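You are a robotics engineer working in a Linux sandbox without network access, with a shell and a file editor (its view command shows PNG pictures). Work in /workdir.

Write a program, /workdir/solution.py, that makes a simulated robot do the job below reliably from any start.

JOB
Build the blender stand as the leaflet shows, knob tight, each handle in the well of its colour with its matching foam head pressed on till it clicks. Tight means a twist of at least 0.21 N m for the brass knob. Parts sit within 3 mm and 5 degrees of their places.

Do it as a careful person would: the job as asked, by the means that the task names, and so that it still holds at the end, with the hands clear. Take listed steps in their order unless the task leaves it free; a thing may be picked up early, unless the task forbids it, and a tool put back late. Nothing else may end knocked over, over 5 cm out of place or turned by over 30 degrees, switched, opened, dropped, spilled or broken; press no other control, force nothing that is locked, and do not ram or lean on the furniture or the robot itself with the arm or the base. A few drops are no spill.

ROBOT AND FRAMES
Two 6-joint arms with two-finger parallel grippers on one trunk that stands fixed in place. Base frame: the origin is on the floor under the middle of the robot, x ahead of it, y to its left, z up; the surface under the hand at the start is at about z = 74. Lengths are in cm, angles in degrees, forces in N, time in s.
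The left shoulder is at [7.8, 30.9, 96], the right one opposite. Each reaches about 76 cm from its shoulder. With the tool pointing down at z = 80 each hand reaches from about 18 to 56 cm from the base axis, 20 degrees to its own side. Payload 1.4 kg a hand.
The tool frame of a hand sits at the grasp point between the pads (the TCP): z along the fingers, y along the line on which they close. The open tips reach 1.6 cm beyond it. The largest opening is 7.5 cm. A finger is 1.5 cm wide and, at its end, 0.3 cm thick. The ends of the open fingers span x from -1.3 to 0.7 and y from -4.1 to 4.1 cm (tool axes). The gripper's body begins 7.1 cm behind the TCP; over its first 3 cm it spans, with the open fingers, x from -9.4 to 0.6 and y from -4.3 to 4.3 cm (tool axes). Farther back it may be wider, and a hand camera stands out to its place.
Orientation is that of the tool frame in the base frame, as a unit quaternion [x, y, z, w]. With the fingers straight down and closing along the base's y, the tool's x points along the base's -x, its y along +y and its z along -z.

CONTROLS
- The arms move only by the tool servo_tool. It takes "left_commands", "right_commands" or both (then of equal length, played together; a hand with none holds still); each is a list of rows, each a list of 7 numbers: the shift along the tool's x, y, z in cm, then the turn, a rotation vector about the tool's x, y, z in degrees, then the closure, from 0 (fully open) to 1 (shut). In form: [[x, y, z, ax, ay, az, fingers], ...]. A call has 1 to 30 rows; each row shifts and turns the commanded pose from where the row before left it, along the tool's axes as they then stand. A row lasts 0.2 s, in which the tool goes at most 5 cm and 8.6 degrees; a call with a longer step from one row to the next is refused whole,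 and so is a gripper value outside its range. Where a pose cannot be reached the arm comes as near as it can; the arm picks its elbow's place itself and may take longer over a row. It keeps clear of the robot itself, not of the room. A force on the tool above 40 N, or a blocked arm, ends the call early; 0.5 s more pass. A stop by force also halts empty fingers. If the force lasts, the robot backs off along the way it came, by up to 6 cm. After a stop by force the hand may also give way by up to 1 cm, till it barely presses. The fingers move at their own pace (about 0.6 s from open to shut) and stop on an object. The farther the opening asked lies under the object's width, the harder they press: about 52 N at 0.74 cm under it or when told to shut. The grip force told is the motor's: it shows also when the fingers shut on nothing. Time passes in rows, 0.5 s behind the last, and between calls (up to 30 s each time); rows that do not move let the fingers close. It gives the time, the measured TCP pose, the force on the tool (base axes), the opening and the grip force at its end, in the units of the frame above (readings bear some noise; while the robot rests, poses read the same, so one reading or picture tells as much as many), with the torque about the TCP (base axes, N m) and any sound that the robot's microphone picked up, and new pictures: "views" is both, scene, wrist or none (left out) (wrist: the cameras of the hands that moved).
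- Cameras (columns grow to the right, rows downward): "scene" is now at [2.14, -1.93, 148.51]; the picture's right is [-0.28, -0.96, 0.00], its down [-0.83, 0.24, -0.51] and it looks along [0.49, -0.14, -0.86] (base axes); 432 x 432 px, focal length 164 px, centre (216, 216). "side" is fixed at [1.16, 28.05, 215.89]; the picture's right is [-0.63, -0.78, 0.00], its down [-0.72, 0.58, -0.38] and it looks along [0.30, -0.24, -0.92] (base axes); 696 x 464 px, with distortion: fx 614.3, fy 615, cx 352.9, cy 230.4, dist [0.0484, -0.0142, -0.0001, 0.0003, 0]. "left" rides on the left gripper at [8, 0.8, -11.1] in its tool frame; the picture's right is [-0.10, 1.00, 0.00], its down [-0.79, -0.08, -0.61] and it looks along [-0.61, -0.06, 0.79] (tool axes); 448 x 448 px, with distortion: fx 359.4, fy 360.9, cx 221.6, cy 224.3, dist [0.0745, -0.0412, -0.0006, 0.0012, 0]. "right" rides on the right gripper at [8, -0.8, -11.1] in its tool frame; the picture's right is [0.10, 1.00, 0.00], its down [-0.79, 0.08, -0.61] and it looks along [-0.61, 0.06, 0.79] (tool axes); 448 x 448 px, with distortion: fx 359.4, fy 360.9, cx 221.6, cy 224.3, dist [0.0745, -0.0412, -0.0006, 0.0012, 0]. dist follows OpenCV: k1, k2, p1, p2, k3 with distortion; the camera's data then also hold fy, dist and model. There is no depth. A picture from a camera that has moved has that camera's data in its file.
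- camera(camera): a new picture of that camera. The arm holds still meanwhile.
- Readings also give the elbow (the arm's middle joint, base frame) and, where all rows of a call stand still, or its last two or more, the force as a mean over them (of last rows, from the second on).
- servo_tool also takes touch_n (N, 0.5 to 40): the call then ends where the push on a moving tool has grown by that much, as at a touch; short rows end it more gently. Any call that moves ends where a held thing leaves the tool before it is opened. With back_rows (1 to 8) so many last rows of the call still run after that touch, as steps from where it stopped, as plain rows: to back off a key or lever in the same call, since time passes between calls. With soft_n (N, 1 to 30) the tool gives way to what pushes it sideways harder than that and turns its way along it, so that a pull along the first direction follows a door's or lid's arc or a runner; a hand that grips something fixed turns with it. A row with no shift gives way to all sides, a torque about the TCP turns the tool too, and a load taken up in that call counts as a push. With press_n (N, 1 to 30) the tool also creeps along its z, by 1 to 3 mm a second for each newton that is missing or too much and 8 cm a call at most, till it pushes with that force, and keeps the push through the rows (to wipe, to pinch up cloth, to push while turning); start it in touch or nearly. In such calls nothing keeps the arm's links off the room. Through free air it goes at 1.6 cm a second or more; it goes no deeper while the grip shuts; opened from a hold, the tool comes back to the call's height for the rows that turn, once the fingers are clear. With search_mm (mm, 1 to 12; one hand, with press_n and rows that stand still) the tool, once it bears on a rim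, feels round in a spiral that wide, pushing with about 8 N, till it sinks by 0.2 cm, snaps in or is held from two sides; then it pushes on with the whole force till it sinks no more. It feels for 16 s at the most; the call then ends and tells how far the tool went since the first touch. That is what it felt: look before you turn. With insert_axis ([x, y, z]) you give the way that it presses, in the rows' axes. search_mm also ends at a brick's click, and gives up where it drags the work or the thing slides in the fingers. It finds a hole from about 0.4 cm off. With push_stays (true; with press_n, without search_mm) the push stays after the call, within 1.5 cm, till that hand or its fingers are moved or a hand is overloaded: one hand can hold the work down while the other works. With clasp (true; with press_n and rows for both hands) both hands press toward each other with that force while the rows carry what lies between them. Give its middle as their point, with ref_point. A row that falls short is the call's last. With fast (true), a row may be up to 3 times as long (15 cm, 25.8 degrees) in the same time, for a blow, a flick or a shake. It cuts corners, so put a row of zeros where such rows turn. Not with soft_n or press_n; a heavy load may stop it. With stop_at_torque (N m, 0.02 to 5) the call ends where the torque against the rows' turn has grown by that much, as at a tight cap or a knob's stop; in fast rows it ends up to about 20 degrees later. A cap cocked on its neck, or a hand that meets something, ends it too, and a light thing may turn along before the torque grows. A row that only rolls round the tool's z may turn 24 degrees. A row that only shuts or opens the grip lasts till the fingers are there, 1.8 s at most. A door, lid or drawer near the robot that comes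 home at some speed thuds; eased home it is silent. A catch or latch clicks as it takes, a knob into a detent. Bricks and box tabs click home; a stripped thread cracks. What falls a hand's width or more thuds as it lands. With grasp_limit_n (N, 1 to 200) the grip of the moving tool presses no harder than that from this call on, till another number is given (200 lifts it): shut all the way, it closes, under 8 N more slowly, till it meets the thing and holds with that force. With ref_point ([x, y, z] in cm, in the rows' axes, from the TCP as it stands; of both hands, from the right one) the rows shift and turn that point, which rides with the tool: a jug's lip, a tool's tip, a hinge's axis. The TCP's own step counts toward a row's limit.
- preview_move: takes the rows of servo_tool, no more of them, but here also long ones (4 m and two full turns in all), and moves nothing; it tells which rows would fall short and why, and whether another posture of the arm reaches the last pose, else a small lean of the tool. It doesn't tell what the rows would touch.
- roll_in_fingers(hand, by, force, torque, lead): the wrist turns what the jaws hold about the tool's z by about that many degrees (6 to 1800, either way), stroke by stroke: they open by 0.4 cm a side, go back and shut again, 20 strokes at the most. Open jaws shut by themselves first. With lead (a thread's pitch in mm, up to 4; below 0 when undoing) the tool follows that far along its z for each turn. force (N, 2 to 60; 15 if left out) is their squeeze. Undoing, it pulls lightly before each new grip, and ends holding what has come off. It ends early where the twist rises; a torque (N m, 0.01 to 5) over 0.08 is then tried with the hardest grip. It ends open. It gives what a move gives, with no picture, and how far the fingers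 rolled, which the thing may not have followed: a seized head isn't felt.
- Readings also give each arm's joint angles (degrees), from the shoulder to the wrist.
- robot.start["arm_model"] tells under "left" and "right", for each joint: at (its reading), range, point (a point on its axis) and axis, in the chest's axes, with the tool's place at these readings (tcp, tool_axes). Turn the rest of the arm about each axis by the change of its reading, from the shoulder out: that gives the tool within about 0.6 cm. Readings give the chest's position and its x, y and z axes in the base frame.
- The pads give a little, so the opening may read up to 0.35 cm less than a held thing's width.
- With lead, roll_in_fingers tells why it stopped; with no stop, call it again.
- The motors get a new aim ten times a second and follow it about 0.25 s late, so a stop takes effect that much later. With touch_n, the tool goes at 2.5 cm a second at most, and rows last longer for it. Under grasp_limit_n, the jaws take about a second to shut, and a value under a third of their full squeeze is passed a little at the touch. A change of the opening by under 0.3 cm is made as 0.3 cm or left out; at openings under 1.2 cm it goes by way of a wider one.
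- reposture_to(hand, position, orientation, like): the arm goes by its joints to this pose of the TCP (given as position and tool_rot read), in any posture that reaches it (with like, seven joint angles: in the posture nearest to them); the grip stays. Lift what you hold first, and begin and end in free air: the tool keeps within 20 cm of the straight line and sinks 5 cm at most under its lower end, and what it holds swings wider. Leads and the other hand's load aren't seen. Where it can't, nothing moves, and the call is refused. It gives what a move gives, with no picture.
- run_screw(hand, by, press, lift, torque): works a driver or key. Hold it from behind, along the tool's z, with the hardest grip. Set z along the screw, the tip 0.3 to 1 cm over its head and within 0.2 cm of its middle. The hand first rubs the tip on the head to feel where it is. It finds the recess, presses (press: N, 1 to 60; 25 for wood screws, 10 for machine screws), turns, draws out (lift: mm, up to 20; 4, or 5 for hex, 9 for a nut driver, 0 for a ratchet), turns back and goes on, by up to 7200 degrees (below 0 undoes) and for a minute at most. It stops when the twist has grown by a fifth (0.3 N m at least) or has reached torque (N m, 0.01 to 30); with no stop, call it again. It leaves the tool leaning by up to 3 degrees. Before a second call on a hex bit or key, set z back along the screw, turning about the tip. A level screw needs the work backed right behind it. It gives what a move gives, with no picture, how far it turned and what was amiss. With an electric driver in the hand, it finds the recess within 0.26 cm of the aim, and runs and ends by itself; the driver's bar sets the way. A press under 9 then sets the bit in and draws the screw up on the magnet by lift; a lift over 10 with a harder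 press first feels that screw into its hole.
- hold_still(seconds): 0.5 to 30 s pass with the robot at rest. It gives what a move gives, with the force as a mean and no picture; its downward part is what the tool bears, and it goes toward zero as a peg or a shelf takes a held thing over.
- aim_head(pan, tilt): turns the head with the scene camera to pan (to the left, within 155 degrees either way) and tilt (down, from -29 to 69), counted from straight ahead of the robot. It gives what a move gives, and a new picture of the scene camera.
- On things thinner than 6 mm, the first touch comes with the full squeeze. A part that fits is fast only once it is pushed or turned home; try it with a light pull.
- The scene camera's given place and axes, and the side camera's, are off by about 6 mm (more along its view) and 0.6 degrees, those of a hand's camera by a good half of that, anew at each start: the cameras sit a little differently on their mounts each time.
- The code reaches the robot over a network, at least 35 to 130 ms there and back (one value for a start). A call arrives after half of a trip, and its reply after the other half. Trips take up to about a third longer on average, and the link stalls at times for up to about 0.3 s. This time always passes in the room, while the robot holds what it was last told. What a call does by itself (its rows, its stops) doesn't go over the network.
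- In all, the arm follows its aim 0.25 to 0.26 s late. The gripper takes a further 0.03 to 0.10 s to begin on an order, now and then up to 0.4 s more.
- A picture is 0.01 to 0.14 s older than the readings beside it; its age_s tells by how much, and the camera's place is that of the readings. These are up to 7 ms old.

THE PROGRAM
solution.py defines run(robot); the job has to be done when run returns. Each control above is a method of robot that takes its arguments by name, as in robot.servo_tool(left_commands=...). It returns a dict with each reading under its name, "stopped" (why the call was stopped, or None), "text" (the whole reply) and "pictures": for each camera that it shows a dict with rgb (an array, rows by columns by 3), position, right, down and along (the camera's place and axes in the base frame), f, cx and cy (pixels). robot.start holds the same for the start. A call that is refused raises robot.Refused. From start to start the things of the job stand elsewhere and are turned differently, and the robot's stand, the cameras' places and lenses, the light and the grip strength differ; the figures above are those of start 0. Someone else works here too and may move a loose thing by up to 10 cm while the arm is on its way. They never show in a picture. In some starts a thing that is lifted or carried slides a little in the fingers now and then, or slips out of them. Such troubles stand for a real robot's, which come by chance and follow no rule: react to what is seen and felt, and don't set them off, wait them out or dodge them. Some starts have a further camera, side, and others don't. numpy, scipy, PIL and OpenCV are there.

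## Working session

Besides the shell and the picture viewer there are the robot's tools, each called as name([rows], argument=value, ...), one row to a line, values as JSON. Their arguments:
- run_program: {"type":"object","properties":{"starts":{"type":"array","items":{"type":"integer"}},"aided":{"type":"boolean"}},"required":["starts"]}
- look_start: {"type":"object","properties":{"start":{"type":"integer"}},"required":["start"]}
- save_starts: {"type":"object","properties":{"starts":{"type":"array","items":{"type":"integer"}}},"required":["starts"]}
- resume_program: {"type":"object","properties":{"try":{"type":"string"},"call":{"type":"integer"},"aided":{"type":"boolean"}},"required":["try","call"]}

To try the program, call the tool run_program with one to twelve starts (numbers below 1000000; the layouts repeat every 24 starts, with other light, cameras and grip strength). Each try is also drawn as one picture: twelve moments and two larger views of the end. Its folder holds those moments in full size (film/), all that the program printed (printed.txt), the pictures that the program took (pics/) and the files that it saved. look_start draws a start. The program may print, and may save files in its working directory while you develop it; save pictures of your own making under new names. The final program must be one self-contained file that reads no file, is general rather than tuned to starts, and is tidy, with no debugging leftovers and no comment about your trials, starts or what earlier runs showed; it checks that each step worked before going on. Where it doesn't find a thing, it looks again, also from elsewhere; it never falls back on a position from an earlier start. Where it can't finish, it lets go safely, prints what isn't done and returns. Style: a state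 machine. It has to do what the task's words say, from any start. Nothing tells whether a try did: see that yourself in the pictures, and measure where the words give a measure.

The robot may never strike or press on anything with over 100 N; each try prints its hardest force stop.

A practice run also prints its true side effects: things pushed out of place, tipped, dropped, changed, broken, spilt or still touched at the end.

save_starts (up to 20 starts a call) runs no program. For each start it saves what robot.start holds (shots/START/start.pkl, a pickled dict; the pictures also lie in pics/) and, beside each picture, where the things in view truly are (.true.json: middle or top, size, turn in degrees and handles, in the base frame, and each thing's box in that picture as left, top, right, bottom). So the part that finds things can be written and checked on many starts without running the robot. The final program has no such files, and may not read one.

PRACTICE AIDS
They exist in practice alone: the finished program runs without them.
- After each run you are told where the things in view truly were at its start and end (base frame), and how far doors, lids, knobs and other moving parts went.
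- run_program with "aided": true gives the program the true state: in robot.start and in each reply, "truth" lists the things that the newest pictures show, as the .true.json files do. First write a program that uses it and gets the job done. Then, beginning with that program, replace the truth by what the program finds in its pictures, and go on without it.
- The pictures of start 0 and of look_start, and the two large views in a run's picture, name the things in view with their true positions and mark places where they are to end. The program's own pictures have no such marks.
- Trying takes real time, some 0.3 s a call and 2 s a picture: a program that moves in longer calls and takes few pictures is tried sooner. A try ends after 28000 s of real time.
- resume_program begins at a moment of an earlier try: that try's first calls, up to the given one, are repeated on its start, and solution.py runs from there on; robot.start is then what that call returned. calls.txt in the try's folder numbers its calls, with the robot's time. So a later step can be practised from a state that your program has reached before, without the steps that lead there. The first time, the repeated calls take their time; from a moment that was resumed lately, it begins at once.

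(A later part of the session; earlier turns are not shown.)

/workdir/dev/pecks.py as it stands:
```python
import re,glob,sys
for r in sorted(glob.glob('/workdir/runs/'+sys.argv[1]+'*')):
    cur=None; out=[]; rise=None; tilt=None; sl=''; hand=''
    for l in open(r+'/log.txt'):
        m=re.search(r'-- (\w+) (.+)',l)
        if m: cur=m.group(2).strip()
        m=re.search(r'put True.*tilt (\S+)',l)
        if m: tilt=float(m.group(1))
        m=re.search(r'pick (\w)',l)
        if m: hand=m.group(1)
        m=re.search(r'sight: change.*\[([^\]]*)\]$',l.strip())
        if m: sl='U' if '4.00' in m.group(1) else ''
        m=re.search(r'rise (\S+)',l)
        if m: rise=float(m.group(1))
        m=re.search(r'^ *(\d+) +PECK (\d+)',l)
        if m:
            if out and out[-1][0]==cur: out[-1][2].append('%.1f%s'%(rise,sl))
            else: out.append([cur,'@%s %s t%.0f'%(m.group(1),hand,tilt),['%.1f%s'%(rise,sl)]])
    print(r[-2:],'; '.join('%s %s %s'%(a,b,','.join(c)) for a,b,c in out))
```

```bash
cd /workdir && grep -H "PRINT\|CRASH" runs/023_*/log.txt | cut -c1-260; cd dev && python pecks.py 023 2>&1 | tail -30; wc -l ../src/*.py
```

```text
runs/023_start100/log.txt:1117 PRINT Trouble: the red head isn't where it was.
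runs/023_start100/log.txt:1176 PRINT The stand is built.
runs/023_start104/log.txt:1310 PRINT The stand is built.
runs/023_start107/log.txt:1211 PRINT The stand is built.
runs/023_start109/log.txt:1156 PRINT The stand is built.
runs/023_start114/log.txt:1251 PRINT The stand is built.
runs/023_start118/log.txt: 150 PRINT Trouble: the disc isn't where it was.
runs/023_start118/log.txt:1197 PRINT The stand is built.
runs/023_start82/log.txt: 203 PRINT Trouble: the left arm was stopped (stopped in row 1 (left hand): the force on the tool passed its limit at 40 N (the readings are from after the stop); the commanded pose is now the measured one).
runs/023_start82/log.txt: 279 PRINT Trouble: the sleeve is nowhere to be seen.
runs/023_start82/log.txt: 348 PRINT Trouble: the sleeve is nowhere to be seen.
runs/023_start82/log.txt: 418 PRINT Trouble: the sleeve is nowhere to be seen.
runs/023_start82/log.txt: 489 PRINT Trouble: the sleeve is nowhere to be seen.
runs/023_start82/log.txt: 560 PRINT Trouble: the sleeve is nowhere to be seen.
runs/023_start82/log.txt: 561 PRINT Not done: sleeve, knob, teal handle, blue handle, purple handle, pink handle, red handle, orange handle, yellow handle, green handle, teal head, blue head, purple head, pink head, red head, orange head, yellow head, green he
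runs/023_start86/log.txt: 159 PRINT Trouble: the holes of the disc aren't right over the wells.
runs/023_start86/log.txt: 180 PRINT Trouble: the holes of the disc aren't right over the wells.
runs/023_start86/log.txt:1341 PRINT The stand is built.
runs/023_start88/log.txt:1299 PRINT The stand is built.
runs/023_start96/log.txt: 995 PRINT Trouble: the fingers missed the green head.
runs/023_start96/log.txt:1277 PRINT The stand is built.
runs/023_start97/log.txt:1188 PRINT Trouble: the orange head isn't in the hand as it should be.
runs/023_start97/log.txt:1197 PRINT Trouble: the orange head isn't in the hand as it should be.
runs/023_start97/log.txt:1382 PRINT The stand is built.
runs/023_start98/log.txt:1243 PRINT The stand is built.
00 green head @930 r t34 0.7; yellow head @1019 r t19 0.9
04 green head @1019 r t43 0.7; yellow head @1112 r t32 0.6; red head @1283 r t27 0.7
07 knob @263 r t45 1.1; yellow head @1064 r t17 1.0; red head @1183 r t17 0.6
09 yellow head @1019 r t16 0.9
14 yellow head @1109 r t20 0.6
18 yellow head @1046 r t15 0.9; orange head @1134 r t30 0.9
82 
86 pink head @1202 r t21 0.6,0.6,0.3,0.5
88 
96 blue head @962 l t28 0.6
97 teal head @907 r t39 0.7,0.5,0.5,0.3; yellow head @1074 r t22 0.7,0.9; purple head @1133 l t32 0.6,0.6; red head @1355 r t26 0.8
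98 teal head @943 r t33 0.7; purple head @1105 l t22 0.9
   195 ../src/a_geom.py
   134 ../src/b_view.py
   189 ../src/c_fit.py
    31 ../src/d_hand.py
   178 ../src/e_parts.py
   181 ../src/f_bench.py
   204 ../src/g_find.py
   140 ../src/g_measure.py
   287 ../src/h_arm.py
   289 ../src/i_plan.py
   153 ../src/j_scout.py
   262 ../src/j_seat.py
   318 ../src/k_job.py
  2561 total
```

```bash
cd /workdir && cat lg.sh; ls runs/023_start82; wc -l runs/023_start82/log.txt; cut -c1-220 runs/023_start82/log.txt | head -150
```

```text
#!/bin/bash
# lg.sh RUN first last [all]
awk -v a=$2 -v b=$3 '$1>=a && $1<=b' runs/$1/log.txt | grep -v "TEXT None \[stops so far[^]]*\]$" | if [ -z "$4" ]; then grep -v "^ *[0-9]* *to \|-- \|^ *[0-9]* found"; else cat; fi | cut -c1-${W:-190}
calls.txt
film
film.png
log.pkl
log.txt
pics
printed.txt
solution.py
310 runs/023_start82/log.txt
   0 -- survey 
  54 plate [51.46 7.95 76.60] 0.19 17 [[0.36 0.18 0.09 -0.91 1.04 1.05] [0.91 0.02 0.03 -1.51 2.17 -2.06]]
  54 rack [-15.60 22.80 0.40] 0.26
  54 rack [-6.00 22.80 0.40] 0.22
  54 found disc 0.94 [52.28 -11.81 75.91] 0.00
  54 found teal handle 0.76 [53.54 38.00 78.88] 0.00
  54 found blue handle 0.74 [45.38 22.32 79.17] 0.00
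  54 found purple handle 0.83 [34.11 9.27 78.96] 0.00
  54 found red handle 0.89 [38.69 47.79 75.19] 80.98
  54 found orange handle 0.77 [63.91 33.48 79.10] 0.00
  54 found yellow handle 0.81 [36.03 22.20 79.04] 0.00
  54 found green handle 0.80 [61.63 22.13 78.98] 0.00
  54 found spacer 0.85 [53.62 26.52 76.39] 0.00
  54 found knob 0.96 [53.96 21.68 75.68] 0.00
  54 found teal head 0.90 [43.50 -27.07 75.80] 0.00
  54 found blue head 0.84 [36.70 -10.66 75.99] 0.00
  54 found purple head 0.88 [65.69 -9.32 75.47] 0.00
  54 found pink head 0.85 [34.60 -22.67 75.98] 0.00
  54 found red head 0.78 [31.65 17.65 75.80] 0.00
  54 found orange head 0.92 [36.58 2.11 75.80] 0.00
  54 found yellow head 0.87 [39.13 -16.26 75.80] 0.00
  54 found green head 0.91 [50.26 -22.95 75.98] 0.00
  54 found sleeve 0.83 [31.11 32.37 76.72] 0.00
  54 found pink handle 0.67 [47.79 39.90 79.17] 0.00
  54 shut in []
  54 -- choose 
  54 -- locate spacer
  59 inspect spacer [53.52 26.48 74.78] slope 0.03 yaw 0.05 share 0.97 92 like 0.91 [0.03 0.03 0.03] [1.87 1.87 1.87]
  59 -- plan spacer
  59 -- approach spacer
  59 pick left cost 0.58 angles [-0.21 36.85 111.63 -5.81 15.59 19.46] tilt 40.01
  62 hover [-0.01 -0.18 -0.02] share 1.00 102
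  62 -- descend spacer
  66 -- grasp spacer
  68 grasp: miss [-0.06 0.04 -0.02 -0.08 -0.06 -0.06] gap 2.66 of 2.80 force [0.66 0.19 4.34] moved [0.02 -0.04 0.03 0.02 -0.31 0.04] sag [0.03 -0.03 0.17 -0.41 0.00 0.00]
  69 -- heft spacer
  70 held [-0.07 -0.07 -0.01 0.25 0.15 0.04] share 0.90 66 gap 2.66
  70 -- carry spacer
  70 put True [51.46 7.95 76.60] slope 0.00 angles [-25.95 37.68 105.76 -3.92 -0.49 -0.83] tilt 40.49
  71 -- align spacer
  71 observer 95.74 [-9.98 -24.09 6.99]
  73    to 12.65 [0.01 -0.03 -0.00 -0.18 -0.08 0.26] F [0.77 -0.42 1.71] T [0.00 0.10 -0.04] rise 12.64
  74    to 12.35 [0.08 -0.04 0.10 -0.24 -0.20 0.28] F [-0.71 -0.78 3.06] T [0.02 0.08 -0.03] rise 12.47
  75   sight: change [-0.01 -0.00 0.04 0.29 0.79 0.04] share 0.84 88 at [0.06 -0.04 12.47 0.05 0.61 0.32] [0.10 0.10]
  76    to 12.23 [0.05 0.06 0.06 0.09 0.04 0.42] F [6.66 -3.05 0.15] T [0.01 0.12 -0.02] rise 12.29
  77    to 11.97 [-0.01 0.06 -0.07 0.14 0.06 0.20] F [-2.35 1.10 -0.17] T [0.00 0.06 0.03] rise 11.90
  78    to 11.71 [0.04 0.03 0.00 0.05 -0.08 0.21] F [-0.54 0.25 2.41] T [0.01 0.06 0.06] rise 11.72
  79    to 11.45 [0.06 0.02 -0.02 0.03 -0.11 0.21] F [0.55 -0.03 2.32] T [0.04 0.09 0.04] rise 11.44
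  80   sight: change [0.04 0.05 -0.05 -0.06 -0.52 0.15] share 0.84 88 at [0.10 0.08 11.37 -0.05 -0.66 0.37] [0.10 0.10]
  80 -- insert spacer
  81    to 11.14 [0.11 0.02 0.04 -0.02 -0.39 0.28] F [-6.06 2.98 -0.68] T [0.02 -0.05 0.06] rise 11.18
  82    to 10.89 [-0.05 -0.18 -0.05 -0.34 0.14 -0.31] F [-4.26 1.96 0.67] T [0.05 0.11 0.05] rise 10.85
  83    to 10.64 [-0.08 -0.06 -0.09 -0.34 0.11 -0.22] F [-2.87 0.87 1.29] T [0.01 0.03 0.02] rise 10.56
  84    to 10.40 [-0.09 0.02 -0.13 -0.03 0.35 -0.11] F [-5.97 2.96 -0.04] T [-0.04 0.13 -0.03] rise 10.27
  85    to 10.15 [-0.03 0.00 0.09 -0.08 0.20 -0.08] F [-1.39 0.48 2.52] T [-0.04 0.14 -0.02] rise 10.25
  86    to 10.01 [0.00 0.00 -0.02 0.01 0.23 -0.02] F [-2.01 1.22 1.83] T [-0.01 0.10 -0.03] rise 9.99
  87    to 9.77 [0.01 -0.01 0.05 -0.09 0.09 -0.05] F [-0.06 0.52 2.23] T [-0.01 0.13 -0.05] rise 9.82
  88    to 9.52 [0.05 -0.04 0.11 -0.11 0.03 -0.04] F [0.03 0.49 2.87] T [-0.04 0.11 -0.02] rise 9.66
  89    to 9.28 [0.00 -0.01 0.05 -0.07 0.08 -0.02] F [-0.06 -0.01 2.90] T [-0.02 0.15 -0.03] rise 9.35
  90    to 9.04 [-0.01 -0.00 0.02 -0.08 0.04 -0.03] F [-0.09 0.30 2.94] T [0.01 0.09 -0.05] rise 9.08
  91    to 8.79 [-0.02 0.00 -0.02 -0.07 0.06 -0.02] F [-0.01 0.02 3.09] T [-0.06 0.11 0.02] rise 8.80
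  92    to 8.55 [0.01 -0.02 0.01 -0.07 0.10 -0.05] F [-0.34 -0.26 2.51] T [0.02 0.12 0.01] rise 8.58
  93    to 7.98 [0.02 0.01 0.06 -0.08 0.05 0.00] F [0.18 -0.42 3.10] T [-0.01 0.07 0.04] rise 8.07
  94    to 7.39 [-0.00 0.02 -0.01 -0.07 0.10 -0.01] F [-0.02 -0.34 2.73] T [-0.02 0.10 0.00] rise 7.40
  95    to 6.80 [-0.02 0.03 -0.05 -0.05 0.13 0.01] F [0.11 -0.03 2.95] T [-0.01 0.13 0.02] rise 6.78
  96    to 6.21 [-0.00 0.01 0.02 -0.06 0.15 -0.04] F [-0.18 0.04 2.95] T [-0.01 0.11 -0.02] rise 6.26
  97    to 5.62 [0.00 0.02 -0.01 -0.04 0.14 0.01] F [-0.03 0.13 2.74] T [0.00 0.08 -0.04] rise 5.62
  98    to 5.03 [-0.01 0.01 0.05 -0.05 0.18 -0.03] F [-0.04 -0.13 2.79] T [-0.01 0.12 -0.01] rise 5.09
  99    to 4.44 [-0.01 0.02 0.02 -0.08 0.07 -0.05] F [0.28 -0.01 3.00] T [0.02 0.11 0.01] rise 4.48
 100    to 3.85 [-0.02 0.02 0.08 -0.07 0.10 -0.04] F [0.03 -0.10 2.55] T [-0.03 0.12 0.01] rise 3.94
 101    to 3.26 [-0.01 0.04 0.00 -0.02 0.12 0.00] F [0.14 0.14 2.91] T [0.02 0.11 0.02] rise 3.28
 102    to 2.67 [-0.02 0.01 -0.07 -0.03 0.11 -0.00] F [0.39 -0.18 2.87] T [-0.03 0.10 -0.02] rise 2.62
 103    to 2.07 [-0.03 0.01 -0.01 -0.03 0.06 -0.01] F [-0.05 -0.19 2.86] T [-0.02 0.09 0.02] rise 2.08
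 104    to 1.48 [-0.05 0.01 0.03 0.04 0.21 -0.00] F [0.04 0.09 2.82] T [-0.01 0.11 -0.04] rise 1.53
 105    to 0.89 [-0.04 -0.00 -0.06 -0.01 0.14 -0.02] F [0.27 -0.51 2.97] T [0.01 0.12 0.02] rise 0.85
 106    to 0.30 [-0.06 0.01 0.02 -0.01 0.14 0.00] F [-0.24 -0.12 3.37] T [0.02 0.10 0.00] rise 0.35
 106 -- release spacer
 108 -- check spacer
 109 check spacer [-0.00 -0.00 0.08] slope 0.00 yaw 0.06 share 1.00 9 sz 0.03 [0.10 0.10]
 109 -- choose spacer
 109 -- locate disc
 114 inspect disc [52.35 -11.73 74.78] slope 0.06 yaw -1.08 share 0.95 178 like 0.90 [0.06 0.06 0.06] [1.84 1.84 1.84]
 114 -- plan disc
 114 -- approach disc
 114 pick right cost 0.38 angles [20.10 40.02 107.56 -7.19 -5.65 -6.78] tilt 39.94
 117 hover [-0.04 -0.01 -0.11] share 1.00 146
 117 -- descend disc
 121 -- grasp disc
 123 grasp: miss [-0.03 -0.03 0.02 0.18 -0.17 0.04] gap 3.10 of 3.20 force [1.34 -0.02 3.80] moved [-0.01 -0.03 0.00 0.11 -0.17 -0.01] sag [-0.02 -0.10 0.26 -0.38 -0.04 -0.01]
 124 -- heft disc
 125 held [-0.00 0.01 -0.00 -0.13 -0.03 -0.08] share 0.96 217 gap 3.10
 125 -- carry disc
 125 put True [51.46 7.95 80.00] slope 0.00 angles [41.29 51.83 71.27 17.35 6.90 8.50] tilt 40.05
 126 -- align disc
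 126 observer -115.11 [-3.40 25.86 6.99]
 128    to 9.47 [0.02 -0.04 -0.04 -0.24 -0.04 0.02] F [-0.61 -0.03 2.35] T [-0.07 0.07 0.08] rise 9.43
 129    to 9.21 [-0.01 -0.06 -0.15 -0.23 0.03 -0.05] F [0.30 0.37 1.95] T [-0.08 0.11 0.10] rise 9.06
 130    to 8.95 [-0.00 -0.06 -0.16 -0.23 0.08 -0.13] F [-0.55 -0.78 1.69] T [-0.01 0.04 0.07] rise 8.79
 131   sight: change [-0.03 0.00 -0.06 -0.44 0.11 -0.30] share 0.94 407 at [-0.03 -0.05 8.71 -0.69 0.22 -0.42] [4.00 0.10]
 132    to 8.49 [-0.07 0.09 -0.17 0.01 0.26 0.03] F [6.49 6.19 0.28] T [-0.06 0.03 -0.04] rise 8.32
 133    to 8.27 [-0.01 0.10 0.10 0.07 0.20 0.02] F [4.82 4.32 -0.28] T [-0.09 0.08 0.02] rise 8.37
 134    to 8.05 [-0.01 0.04 0.11 0.02 0.23 -0.02] F [6.58 5.78 0.86] T [-0.06 0.10 -0.04] rise 8.16
 135   sight: change [0.01 0.01 -0.07 -0.03 0.12 0.05] share 0.94 409 at [0.01 0.05 8.08 -0.00 0.34 0.02] [4.00 0.10]
 135 -- insert disc
 136    to 7.82 [-0.05 -0.00 -0.16 0.01 0.35 -0.02] F [9.22 7.82 -0.26] T [-0.09 0.09 -0.01] rise 7.65
 137    to 7.55 [-0.03 0.02 -0.13 0.10 0.26 0.03] F [7.42 6.36 0.35] T [-0.05 0.06 0.02] rise 7.42
 138    to 7.28 [-0.01 0.03 -0.05 0.15 0.19 -0.01] F [5.81 5.25 0.27] T [-0.09 0.08 0.00] rise 7.24
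 139    to 7.02 [-0.01 -0.00 -0.07 0.20 0.12 -0.02] F [5.97 5.59 0.11] T [-0.07 0.08 -0.03] rise 6.95
 140    to 6.75 [0.01 0.02 -0.00 0.18 0.14 -0.02] F [-4.98 -3.74 -1.08] T [-0.05 0.07 -0.03] rise 6.75
 141    to 6.52 [0.01 0.02 0.10 0.23 0.11 -0.04] F [-0.51 -0.36 2.10] T [-0.06 0.09 0.00] rise 6.62
 142    to 6.29 [0.02 0.02 0.10 0.20 0.14 -0.03] F [-0.47 0.13 2.38] T [-0.06 0.10 -0.01] rise 6.40
 143    to 6.06 [-0.02 -0.01 0.06 0.21 0.14 -0.04] F [0.37 0.62 2.27] T [-0.10 0.10 0.00] rise 6.12
 144    to 5.84 [0.02 0.04 0.08 0.26 0.12 -0.02] F [-0.46 -0.15 2.59] T [-0.09 0.07 -0.03] rise 5.93
 145    to 5.61 [0.01 0.03 -0.01 0.08 0.27 0.01] F [-3.73 -2.77 1.10] T [-0.07 0.10 0.02] rise 5.59
 146    to 5.38 [0.02 0.03 0.08 0.09 0.29 -0.04] F [-0.50 -0.28 2.46] T [-0.08 0.09 0.04] rise 5.46
 147    to 5.15 [0.00 0.02 -0.19 0.22 0.09 -0.08] F [2.60 2.36 1.40] T [-0.03 0.09 0.11] rise 4.96
 148    to 4.38 [-0.04 0.02 -0.00 0.44 -0.04 -0.07] F [1.85 1.77 1.45] T [-0.03 0.09 0.04] rise 4.37
 149    to 3.79 [-0.06 0.02 0.06 0.49 -0.06 -0.02] F [0.11 -0.08 2.78] T [-0.06 0.11 0.10] rise 3.87
 150    to 3.21 [-0.03 -0.01 0.01 0.14 0.10 -0.15] F [-5.32 -4.75 0.25] T [-0.01 0.04 0.07] rise 3.22
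 151    to 2.62 [0.04 -0.02 0.02 -0.06 0.07 -0.25] F [-1.56 -0.96 1.79] T [-0.05 0.08 0.04] rise 2.64
 152    to 2.04 [0.05 -0.02 0.06 -0.04 0.04 -0.25] F [-0.31 -0.04 2.67] T [-0.03 0.12 0.03] rise 2.12
 153    to 1.45 [0.05 -0.03 0.07 -0.06 0.05 -0.30] F [-0.22 0.17 2.61] T [-0.05 0.10 0.05] rise 1.53
 154    to 0.87 [-0.01 0.02 0.05 -0.10 0.02 -0.25] F [0.19 -0.01 2.10] T [-0.03 0.14 0.04] rise 0.92
 155    to 0.28 [-0.02 0.01 0.09 -0.05 -0.04 -0.25] F [0.40 -0.01 2.31] T [-0.02 0.12 0.03] rise 0.38
 156    to -0.30 [0.03 0.04 0.13 -0.05 -0.08 -0.25] F [-0.46 0.07 4.03] T [-0.08 0.14 0.03] rise -0.12
 156 -- release disc
 158 -- check disc
 159 check disc [0.03 0.00 0.09] slope 0.20 yaw -0.05 share 0.96 156 sz 0.01 [0.10 0.10]
 159 -- choose disc
 159 -- locate sleeve
 164 inspect sleeve [30.96 32.23 74.95] slope 0.06 yaw 44.51 share 1.00 86 like 0.90 [0.06 0.06 0.06] [1.90 1.90 1.90]
 164 -- plan sleeve
 164 -- approach sleeve
 164 pick left cost 0.65 angles [-0.61 5.46 149.91 6.46 -17.46 -42.30] tilt 24.99
 167 hover [0.04 -0.02 -0.04] share 1.00 88
 167 -- descend sleeve
 171 -- grasp sleeve
 173 grasp: miss [0.02 0.02 0.04 -0.12 0.24 0.21] gap 2.09 of 2.20 force [-3.98 0.85 5.18] moved [0.05 0.02 0.05 -0.21 -0.00 0.06] sag [0.12 -0.34 0.25 -0.14 0.04 0.35]
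 174 -- heft sleeve
 175 held [0.04 -0.00 -0.10 -0.08 0.40 -0.49] share 0.99 66 gap 2.09
 175 -- carry sleeve
 175 put True [51.46 7.95 82.40] slope 0.00 angles [-27.96 42.30 74.61 40.33 -12.11 -26.35] tilt 25.63
 176 -- align sleeve
 176 observer 71.15 [-10.79 -26.04 10.26]
 178    to 6.82 [0.08 0.00 -0.22 -0.06 0.08 -0.36] F [3.47 -2.15 0.95] T [0.08 0.05 0.01] rise 6.60
 179    to 6.55 [0.00 -0.09 -0.08 -0.07 0.07 -0.17] F [7.81 -4.25 1.33] T [0.04 0.05 -0.03] rise 6.47
 180   sight: change [-0.03 0.03 -0.07 0.07 0.27 -0.25] share 0.96 91 at [-0.03 -0.06 6.40 0.00 0.34 -0.42] [0.10 0.10]
 181    to 6.15 [-0.02 -0.11 0.07 -0.31 0.12 -0.01] F [8.65 -4.78 1.71] T [0.00 0.08 -0.06] rise 6.22
 182    to 5.90 [0.05 -0.08 0.05 -0.25 -0.08 0.08] F [7.22 -4.44 0.99] T [0.01 0.09 -0.06] rise 5.95
 183    to 5.65 [0.05 -0.03 0.04 -0.26 -0.07 0.14] F [8.47 -4.90 1.26] T [-0.02 0.08 -0.06] rise 5.69
```

```bash
cd /workdir && cut -c1-260 runs/023_start82/log.txt | sed -n 150,310p
```

```text
 183    to 5.65 [0.05 -0.03 0.04 -0.26 -0.07 0.14] F [8.47 -4.90 1.26] T [-0.02 0.08 -0.06] rise 5.69
 184   sight: change [-0.00 -0.05 -0.02 -0.11 -0.03 -0.22] share 0.96 92 at [0.05 -0.09 5.67 -0.37 -0.11 -0.08] [0.10 0.10]
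 184 -- insert sleeve
 185    to 5.41 [0.07 0.06 0.09 -0.40 -0.00 0.37] F [-1.97 0.82 -1.41] T [-0.02 0.04 -0.06] rise 5.50
 186    to 5.14 [0.10 0.03 0.27 -0.19 -0.17 0.33] F [0.90 0.29 2.44] T [-0.02 0.11 -0.04] rise 5.42
 187    to 4.88 [-0.00 0.02 -0.06 -0.05 -0.09 0.26] F [0.56 0.27 2.32] T [-0.01 0.06 -0.07] rise 4.83
 188    to 4.61 [0.03 -0.01 0.01 -0.09 -0.20 0.25] F [0.28 0.24 2.36] T [0.00 0.06 -0.02] rise 4.63
 189    to 4.35 [0.05 -0.03 -0.06 0.05 0.11 0.24] F [-8.14 4.90 -1.56] T [-0.07 0.11 0.00] rise 4.29
 190    to 4.07 [-0.03 0.01 -0.03 0.09 0.23 0.25] F [2.21 -0.31 1.96] T [-0.04 0.07 -0.02] rise 4.04
 191    to 3.85 [-0.03 -0.00 -0.02 0.07 0.21 0.22] F [0.82 -0.56 1.74] T [0.01 0.10 0.00] rise 3.83
 192    to 3.63 [-0.03 0.00 0.09 0.07 0.19 0.24] F [-0.45 0.48 2.27] T [-0.01 0.09 -0.02] rise 3.73
 193    to 3.41 [-0.08 -0.00 -0.10 -0.01 0.24 0.24] F [2.00 -1.21 2.10] T [-0.05 0.09 0.00] rise 3.32
 194    to 3.19 [-0.01 0.01 -0.18 0.08 0.00 -0.15] F [-0.39 -0.05 0.16] T [-0.11 -0.03 0.03] rise 3.01
 195    to 2.97 [-0.01 0.03 0.01 0.13 -0.01 -0.12] F [1.69 -0.95 1.80] T [-0.02 0.05 0.00] rise 2.98
 196    to 2.75 [-0.01 0.03 -0.01 0.09 -0.06 -0.01] F [1.32 -1.02 2.03] T [-0.05 0.06 0.04] rise 2.74
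 197    to 2.23 [-0.02 0.04 0.08 0.09 -0.09 -0.01] F [-0.29 0.12 2.48] T [-0.04 0.09 0.01] rise 2.32
 198    to 1.73 [-0.01 0.04 0.09 0.15 0.01 0.00] F [-0.70 0.46 2.19] T [-0.04 0.03 0.01] rise 1.82
 199    to 1.22 [-0.06 0.00 0.09 0.20 -0.02 -0.03] F [-0.28 0.37 2.65] T [-0.03 0.07 0.01] rise 1.32
 200    to 0.71 [-0.07 -0.02 0.14 0.19 0.08 -0.09] F [-0.85 0.11 2.74] T [-0.04 0.04 0.03] rise 0.87
 201    to 0.21 [-0.05 -0.03 0.11 0.18 0.06 -0.11] F [-0.77 0.04 2.60] T [-0.06 0.04 0.00] rise 0.33
 202    to -0.30 [-0.03 0.01 0.19 0.14 0.03 -0.23] F [1.41 -1.73 6.47] T [-0.24 0.03 -0.02] rise -0.01
 202 -- release sleeve
 203    TEXT stopped in row 1 (left hand): the force on the tool passed its limit at 40 N (the readings are from after the stop); the commanded pose is now the measured one [stopped in row 1 (left hand): the force on the tool passed its limit at 40 N (the read
 203 PRINT Trouble: the left arm was stopped (stopped in row 1 (left hand): the force on the tool passed its limit at 40 N (the readings are from after the stop); the commanded pose is now the measured one).
 203 -- recover sleeve
 203 -- choose sleeve
 203 -- locate sleeve
 209 inspect sleeve [51.39 7.90 82.58] slope 0.70 yaw 2.22 share 1.00 58 like 0.00 [0.70 8.25 0.00 37.78 82.26 21.11] [1.00 0.69 0.53 0.25 0.18 0.19]
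 209   bore [0.41 0.54]
 213 inspect sleeve [51.38 7.88 82.60] slope 0.35 yaw 2.58 share 0.95 59 like 0.00 [0.35 0.01 17.89 28.47 88.78 27.77] [0.95 0.79 0.38 0.40 0.15 0.41]
 213   bore [0.28 0.53]
 217 inspect sleeve [51.97 7.66 81.63] slope 9.99 yaw 2.24 share 0.97 37 like 0.00 [2.13 9.99 32.49 47.69 86.91 12.46] [0.48 0.87 0.29 0.34 0.21 0.51]
 217   bore [0.20 0.04]
 223 seek 0.55 [64.67 1.14 75.64] 72.88
 228 inspect sleeve [62.47 -2.02 75.80] slope 80.64 yaw -54.78 share 0.44 40 like 0.59 [78.03 80.64 13.40 45.43 77.43 0.01] [0.66 0.93 0.55 0.83 0.88 0.69]
 228   bore [-0.04 -0.02]
 228 seek 0.53 [63.37 14.44 74.93] 79.24
 233 inspect sleeve [63.66 16.86 77.11] slope 86.37 yaw -2.99 share 0.64 68 like 0.44 [85.48 68.61 0.01 57.36 86.37 0.01] [0.72 0.82 0.48 0.87 0.97 0.52]
 233   bore []
 262 seek 0.51 [27.00 51.10 75.14] 65.12
 267 inspect sleeve [25.10 53.50 74.07] slope 0.00 yaw 1.39 share 0.31 25 like 0.16 [55.76 39.08 0.01 43.81 87.06 0.00] [0.18 0.16 0.46 0.22 0.30 0.47]
 267   bore [-0.05 -0.01]
 267 seek 0.43 [24.78 52.69 76.51] 109.93
 271 inspect sleeve [26.95 52.99 74.72] slope 57.61 yaw 11.31 share 0.40 40 like 0.42 [80.77 81.14 0.01 57.61 87.55 1.60] [0.48 0.55 0.51 0.72 0.57 0.36]
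 271   bore []
 271 seek 0.40 [25.11 52.88 74.15] 0.00
 275 inspect sleeve [27.01 51.93 75.26] slope 70.02 yaw 0.48 share 0.51 49 like 0.28 [7.36 19.46 0.02 70.02 89.55 6.81] [0.32 0.31 0.49 0.69 0.29 0.44]
 275   bore []
 275 seek 0.40 [74.93 56.95 74.97] 48.32
 279 inspect sleeve [74.41 55.48 75.33] slope 56.82 yaw -15.67 share 0.20 16 like 0.30 [35.67 56.82 20.90 39.48 80.23 15.87] [0.21 0.39 0.19 0.32 0.23 0.13]
 279   bore [0.00]
 279 PRINT Trouble: the sleeve is nowhere to be seen.
 279 -- recover sleeve
 279 -- choose sleeve
 279 -- locate sleeve
 284 inspect sleeve [51.42 7.92 82.59] slope 0.69 yaw 2.85 share 0.97 59 like 0.00 [0.69 0.00 16.03 36.37 87.17 14.57] [0.97 0.67 0.46 0.24 0.30 0.32]
 284   bore [0.28 0.53]
 288 inspect sleeve [51.49 7.96 81.41] slope 2.41 yaw 4.30 share 0.76 32 like 0.00 [6.60 2.41 8.97 30.40 83.90 19.31] [0.48 0.66 0.62 0.56 0.27 0.49]
 288   bore [0.21 -0.02]
 294 seek 0.50 [63.56 10.96 75.10] 86.87
 298 inspect sleeve [66.94 11.69 75.24] slope 87.27 yaw 69.46 share 0.39 31 like 0.54 [78.80 87.50 0.00 39.74 87.27 13.64] [0.46 0.74 0.45 0.48 0.83 0.37]
 298   bore [-0.03 -0.03]
 298 seek 0.49 [64.06 3.58 74.80] 59.44
 302 inspect sleeve [65.25 2.53 73.96] slope 0.00 yaw -44.65 share 0.47 28 like 0.17 [39.34 50.14 0.00 57.01 88.28 0.00] [0.53 0.51 0.64 0.54 0.60 0.53]
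 302   bore [-0.35 -0.57]
 331 seek 0.51 [26.90 51.17 74.99] 63.08
 336 inspect sleeve [26.99 50.74 74.96] slope 88.32 yaw -0.14 share 0.41 41 like 0.13 [56.91 46.59 0.01 39.74 88.32 0.01] [0.26 0.28 0.42 0.23 0.44 0.34]
 336   bore [-0.04]
 336 seek 0.44 [27.35 26.07 74.70] 40.21
 340 inspect sleeve [25.80 28.21 74.99] slope 72.56 yaw 29.33 share 0.35 35 like 0.48 [46.10 36.01 0.00 72.56 78.11 3.75] [0.44 0.49 0.50 0.72 0.66 0.39]
 340   bore []
 340 seek 0.43 [24.35 51.55 76.04] 103.63
 344 inspect sleeve [27.07 52.89 74.48] slope 55.40 yaw 8.56 share 0.39 37 like 0.38 [66.72 83.71 0.01 55.40 86.37 0.00] [0.42 0.55 0.40 0.67 0.54 0.52]
 344   bore []
 344 seek 0.40 [25.14 54.31 73.85] 0.00
 348 inspect sleeve [25.22 55.14 73.94] slope 0.01 yaw 1.55 share 0.30 25 like 0.16 [7.82 8.09 0.01 50.41 81.42 2.85] [0.31 0.33 0.46 0.34 0.31 0.42]
 348   bore [-0.07 -0.06]
 348 PRINT Trouble: the sleeve is nowhere to be seen.
 348 -- recover sleeve
 348 -- choose sleeve
 348 -- locate sleeve
 353 inspect sleeve [51.40 7.95 82.58] slope 0.40 yaw 2.58 share 0.95 59 like 0.00 [0.40 0.00 31.35 38.70 78.08 26.93] [0.95 0.74 0.23 0.39 0.24 0.38]
 353   bore [0.32 0.53]
 357 inspect sleeve [51.31 7.88 81.60] slope 0.89 yaw 4.20 share 0.90 44 like 0.00 [5.49 0.89 0.00 38.77 88.14 17.92] [0.46 0.90 0.78 0.53 0.29 0.58]
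 357   bore [0.21 0.02]
 363 seek 0.53 [63.53 12.35 74.94] 80.78
 367 inspect sleeve [67.30 10.00 74.66] slope 81.93 yaw 83.25 share 0.38 27 like 0.51 [87.55 89.75 0.01 81.44 81.93 13.20] [0.62 0.73 0.58 0.77 0.78 0.49]
 367   bore [0.01 0.01]
 367 seek 0.50 [63.99 3.76 74.85] 61.23
 371 inspect sleeve [63.80 2.33 75.36] slope 77.80 yaw -11.19 share 0.52 35 like 0.36 [70.53 77.80 13.16 72.88 75.95 0.01] [0.50 0.78 0.56 0.68 0.64 0.62]
 371   bore [0.04 0.03]
 400 seek 0.52 [27.01 51.13 75.12] 64.87
 405 inspect sleeve [24.90 52.25 74.33] slope 0.01 yaw -0.77 share 0.31 26 like 0.12 [71.80 49.18 0.01 44.31 89.93 6.67] [0.22 0.33 0.43 0.30 0.30 0.25]
 405   bore [-0.05 -0.01]
 405 seek 0.38 [74.98 57.01 74.63] 45.43
 409 inspect sleeve [75.50 56.62 74.96] slope 30.47 yaw -6.86 share 0.22 18 like 0.34 [37.50 30.47 4.36 30.03 84.33 12.79] [0.24 0.46 0.14 0.31 0.41 0.27]
 409   bore []
 409 seek 0.38 [25.24 54.33 73.91] 0.00
 413 inspect sleeve [25.12 55.58 74.08] slope 8.14 yaw -43.08 share 0.36 31 like 0.15 [9.26 16.38 3.56 44.48 85.84 8.14] [0.35 0.32 0.38 0.33 0.28 0.42]
 413   bore [-0.08 -0.02]
 413 seek 0.34 [69.04 -12.53 74.89] 55.52
 418 inspect sleeve [71.18 -13.42 74.37] slope 85.36 yaw 6.51 share 0.61 51 like 0.73 [43.78 42.69 28.19 42.64 85.36 22.24] [1.20 1.17 0.93 1.18 1.24 0.50]
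 418   bore []
 418 PRINT Trouble: the sleeve is nowhere to be seen.
 418 -- recover sleeve
 418 -- choose sleeve
 418 -- locate sleeve
 423 inspect sleeve [51.44 7.97 82.56] slope 0.48 yaw 2.68 share 0.95 58 like 0.00 [0.48 0.00 0.00 46.35 79.72 18.55] [0.95 0.71 0.31 0.30 0.25 0.18]
 423   bore [0.36 0.55]
 427 inspect sleeve [51.01 8.32 81.39] slope 10.05 yaw 2.96 share 0.89 34 like 0.00 [2.96 10.05 24.03 45.23 87.47 24.43] [0.60 0.79 0.33 0.38 0.15 0.20]
 427   bore [0.25 -0.08]
 433 seek 0.53 [63.50 12.53 74.91] 75.16
 437 inspect sleeve [63.57 15.79 77.21] slope 89.36 yaw -0.92 share 0.56 60 like 0.38 [89.55 88.30 0.01 50.31 89.36 0.01] [0.61 0.62 0.46 0.75 0.84 0.55]
 437   bore []
 437 seek 0.50 [63.98 4.56 74.83] 62.69
 441 inspect sleeve [65.99 3.80 76.17] slope 83.78 yaw -70.11 share 0.46 31 like 0.40 [69.58 63.63 0.00 83.92 83.78 9.43] [0.59 0.42 0.63 0.54 0.76 0.50]
 441   bore []
 470 seek 0.61 [69.28 10.17 75.52] 95.53
 475 inspect sleeve [70.29 14.50 74.89] slope 84.41 yaw -4.88 share 0.62 50 like 0.64 [79.93 86.81 0.01 42.70 84.41 0.00] [1.08 1.13 0.61 0.88 1.16 0.78]
 475   bore [0.03]
 475 seek 0.52 [68.92 -12.57 75.01] 51.35
 480 inspect sleeve [69.92 -12.51 74.08] slope 39.64 yaw -1.18 share 0.67 59 like 0.65 [58.63 39.64 22.67 42.33 89.57 22.22] [0.91 1.22 0.82 1.18 1.14 0.82]
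 480   bore []
 480 seek 0.52 [26.97 51.20 75.14] 65.21
 485 inspect sleeve [26.90 53.33 75.28] slope 81.83 yaw 0.32 share 0.31 32 like 0.17 [85.70 89.50 5.24 45.63 81.83 0.01] [0.23 0.22 0.23 0.29 0.38 0.30]
 485   bore [0.02]
 485 seek 0.39 [25.16 54.17 73.88] 0.00
 489 inspect sleeve [25.07 54.63 73.63] slope 4.11 yaw 1.79 share 0.38 31 like 0.14 [7.07 13.86 4.11 52.02 88.21 3.70] [0.38 0.35 0.42 0.36 0.34 0.36]
 489   bore [-0.06 -0.09]
 489 PRINT Trouble: the sleeve is nowhere to be seen.
 489 -- recover sleeve
 489 -- choose sleeve
 489 -- locate sleeve
 494 inspect sleeve [51.41 7.94 82.54] slope 0.35 yaw 2.70 share 0.94 58 like 0.00 [0.35 0.00 19.60 44.64 88.46 29.66] [0.94 0.71 0.69 0.30 0.16 0.31]
 494   bore [0.31 0.55]
 498 inspect sleeve [51.84 7.61 81.65] slope 8.08 yaw 2.73 share 1.00 38 like 0.00 [2.05 8.08 12.56 31.52 85.80 6.48] [0.72 0.90 0.49 0.44 0.26 0.38]
 498   bore [0.20 0.44]
 504 seek 0.53 [63.72 12.11 74.91] 74.52
 508 inspect sleeve [64.40 10.42 74.56] slope 46.56 yaw 9.13 share 0.48 46 like 0.53 [83.26 69.82 0.01 46.56 69.28 17.65] [0.66 0.76 0.62 0.91 0.77 0.63]
 508   bore []
 508 seek 0.45 [64.63 2.33 75.73] 59.26
 512 inspect sleeve [61.46 1.84 76.50] slope 89.30 yaw 6.01 share 0.42 37 like 0.56 [61.51 85.57 0.01 36.69 89.30 13.97] [0.70 0.78 0.57 0.80 0.88 0.37]
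 512   bore []
 541 seek 0.52 [26.99 51.13 75.15] 64.92
 546 inspect sleeve [27.04 51.24 74.70] slope 57.18 yaw 13.40 share 0.28 28 like 0.13 [57.18 44.50 10.06 49.34 81.58 5.28] [0.31 0.28 0.21 0.27 0.21 0.30]
 546   bore [-0.04]
 546 seek 0.49 [69.79 10.38 74.89] 62.46
 550 inspect sleeve [70.06 13.96 75.07] slope 68.42 yaw -15.60 share 0.58 52 like 0.62 [69.03 75.04 19.16 68.42 89.69 22.65] [0.85 0.78 0.54 1.10 1.06 0.49]
 550   bore []
 550 seek 0.47 [69.68 -12.00 74.87] 46.28
 555 inspect sleeve [69.92 -12.43 74.45] slope 56.41 yaw 5.33 share 0.57 47 like 0.59 [45.49 40.96 18.76 34.86 56.41 27.00] [0.86 0.81 0.63 0.78 1.05 0.71]
 555   bore [0.07]
 555 seek 0.44 [27.30 23.71 74.66] 42.09
 560 inspect sleeve [25.86 24.96 74.79] slope 75.88 yaw -12.54 share 0.42 42 like 0.43 [48.76 28.29 0.03 71.81 75.88 0.01] [0.43 0.41 0.46 0.73 0.75 0.46]
 560   bore []
 560 PRINT Trouble: the sleeve is nowhere to be seen.
 560 -- recover sleeve
 560 -- choose sleeve
 560 -- finish sleeve
 561 PRINT Not done: sleeve, knob, teal handle, blue handle, purple handle, pink handle, red handle, orange handle, yellow handle, green handle, teal head, blue head, purple head, pink head, red head, orange head, yellow head, green head.
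 561 cpu 87.93 sim 1103.50
```

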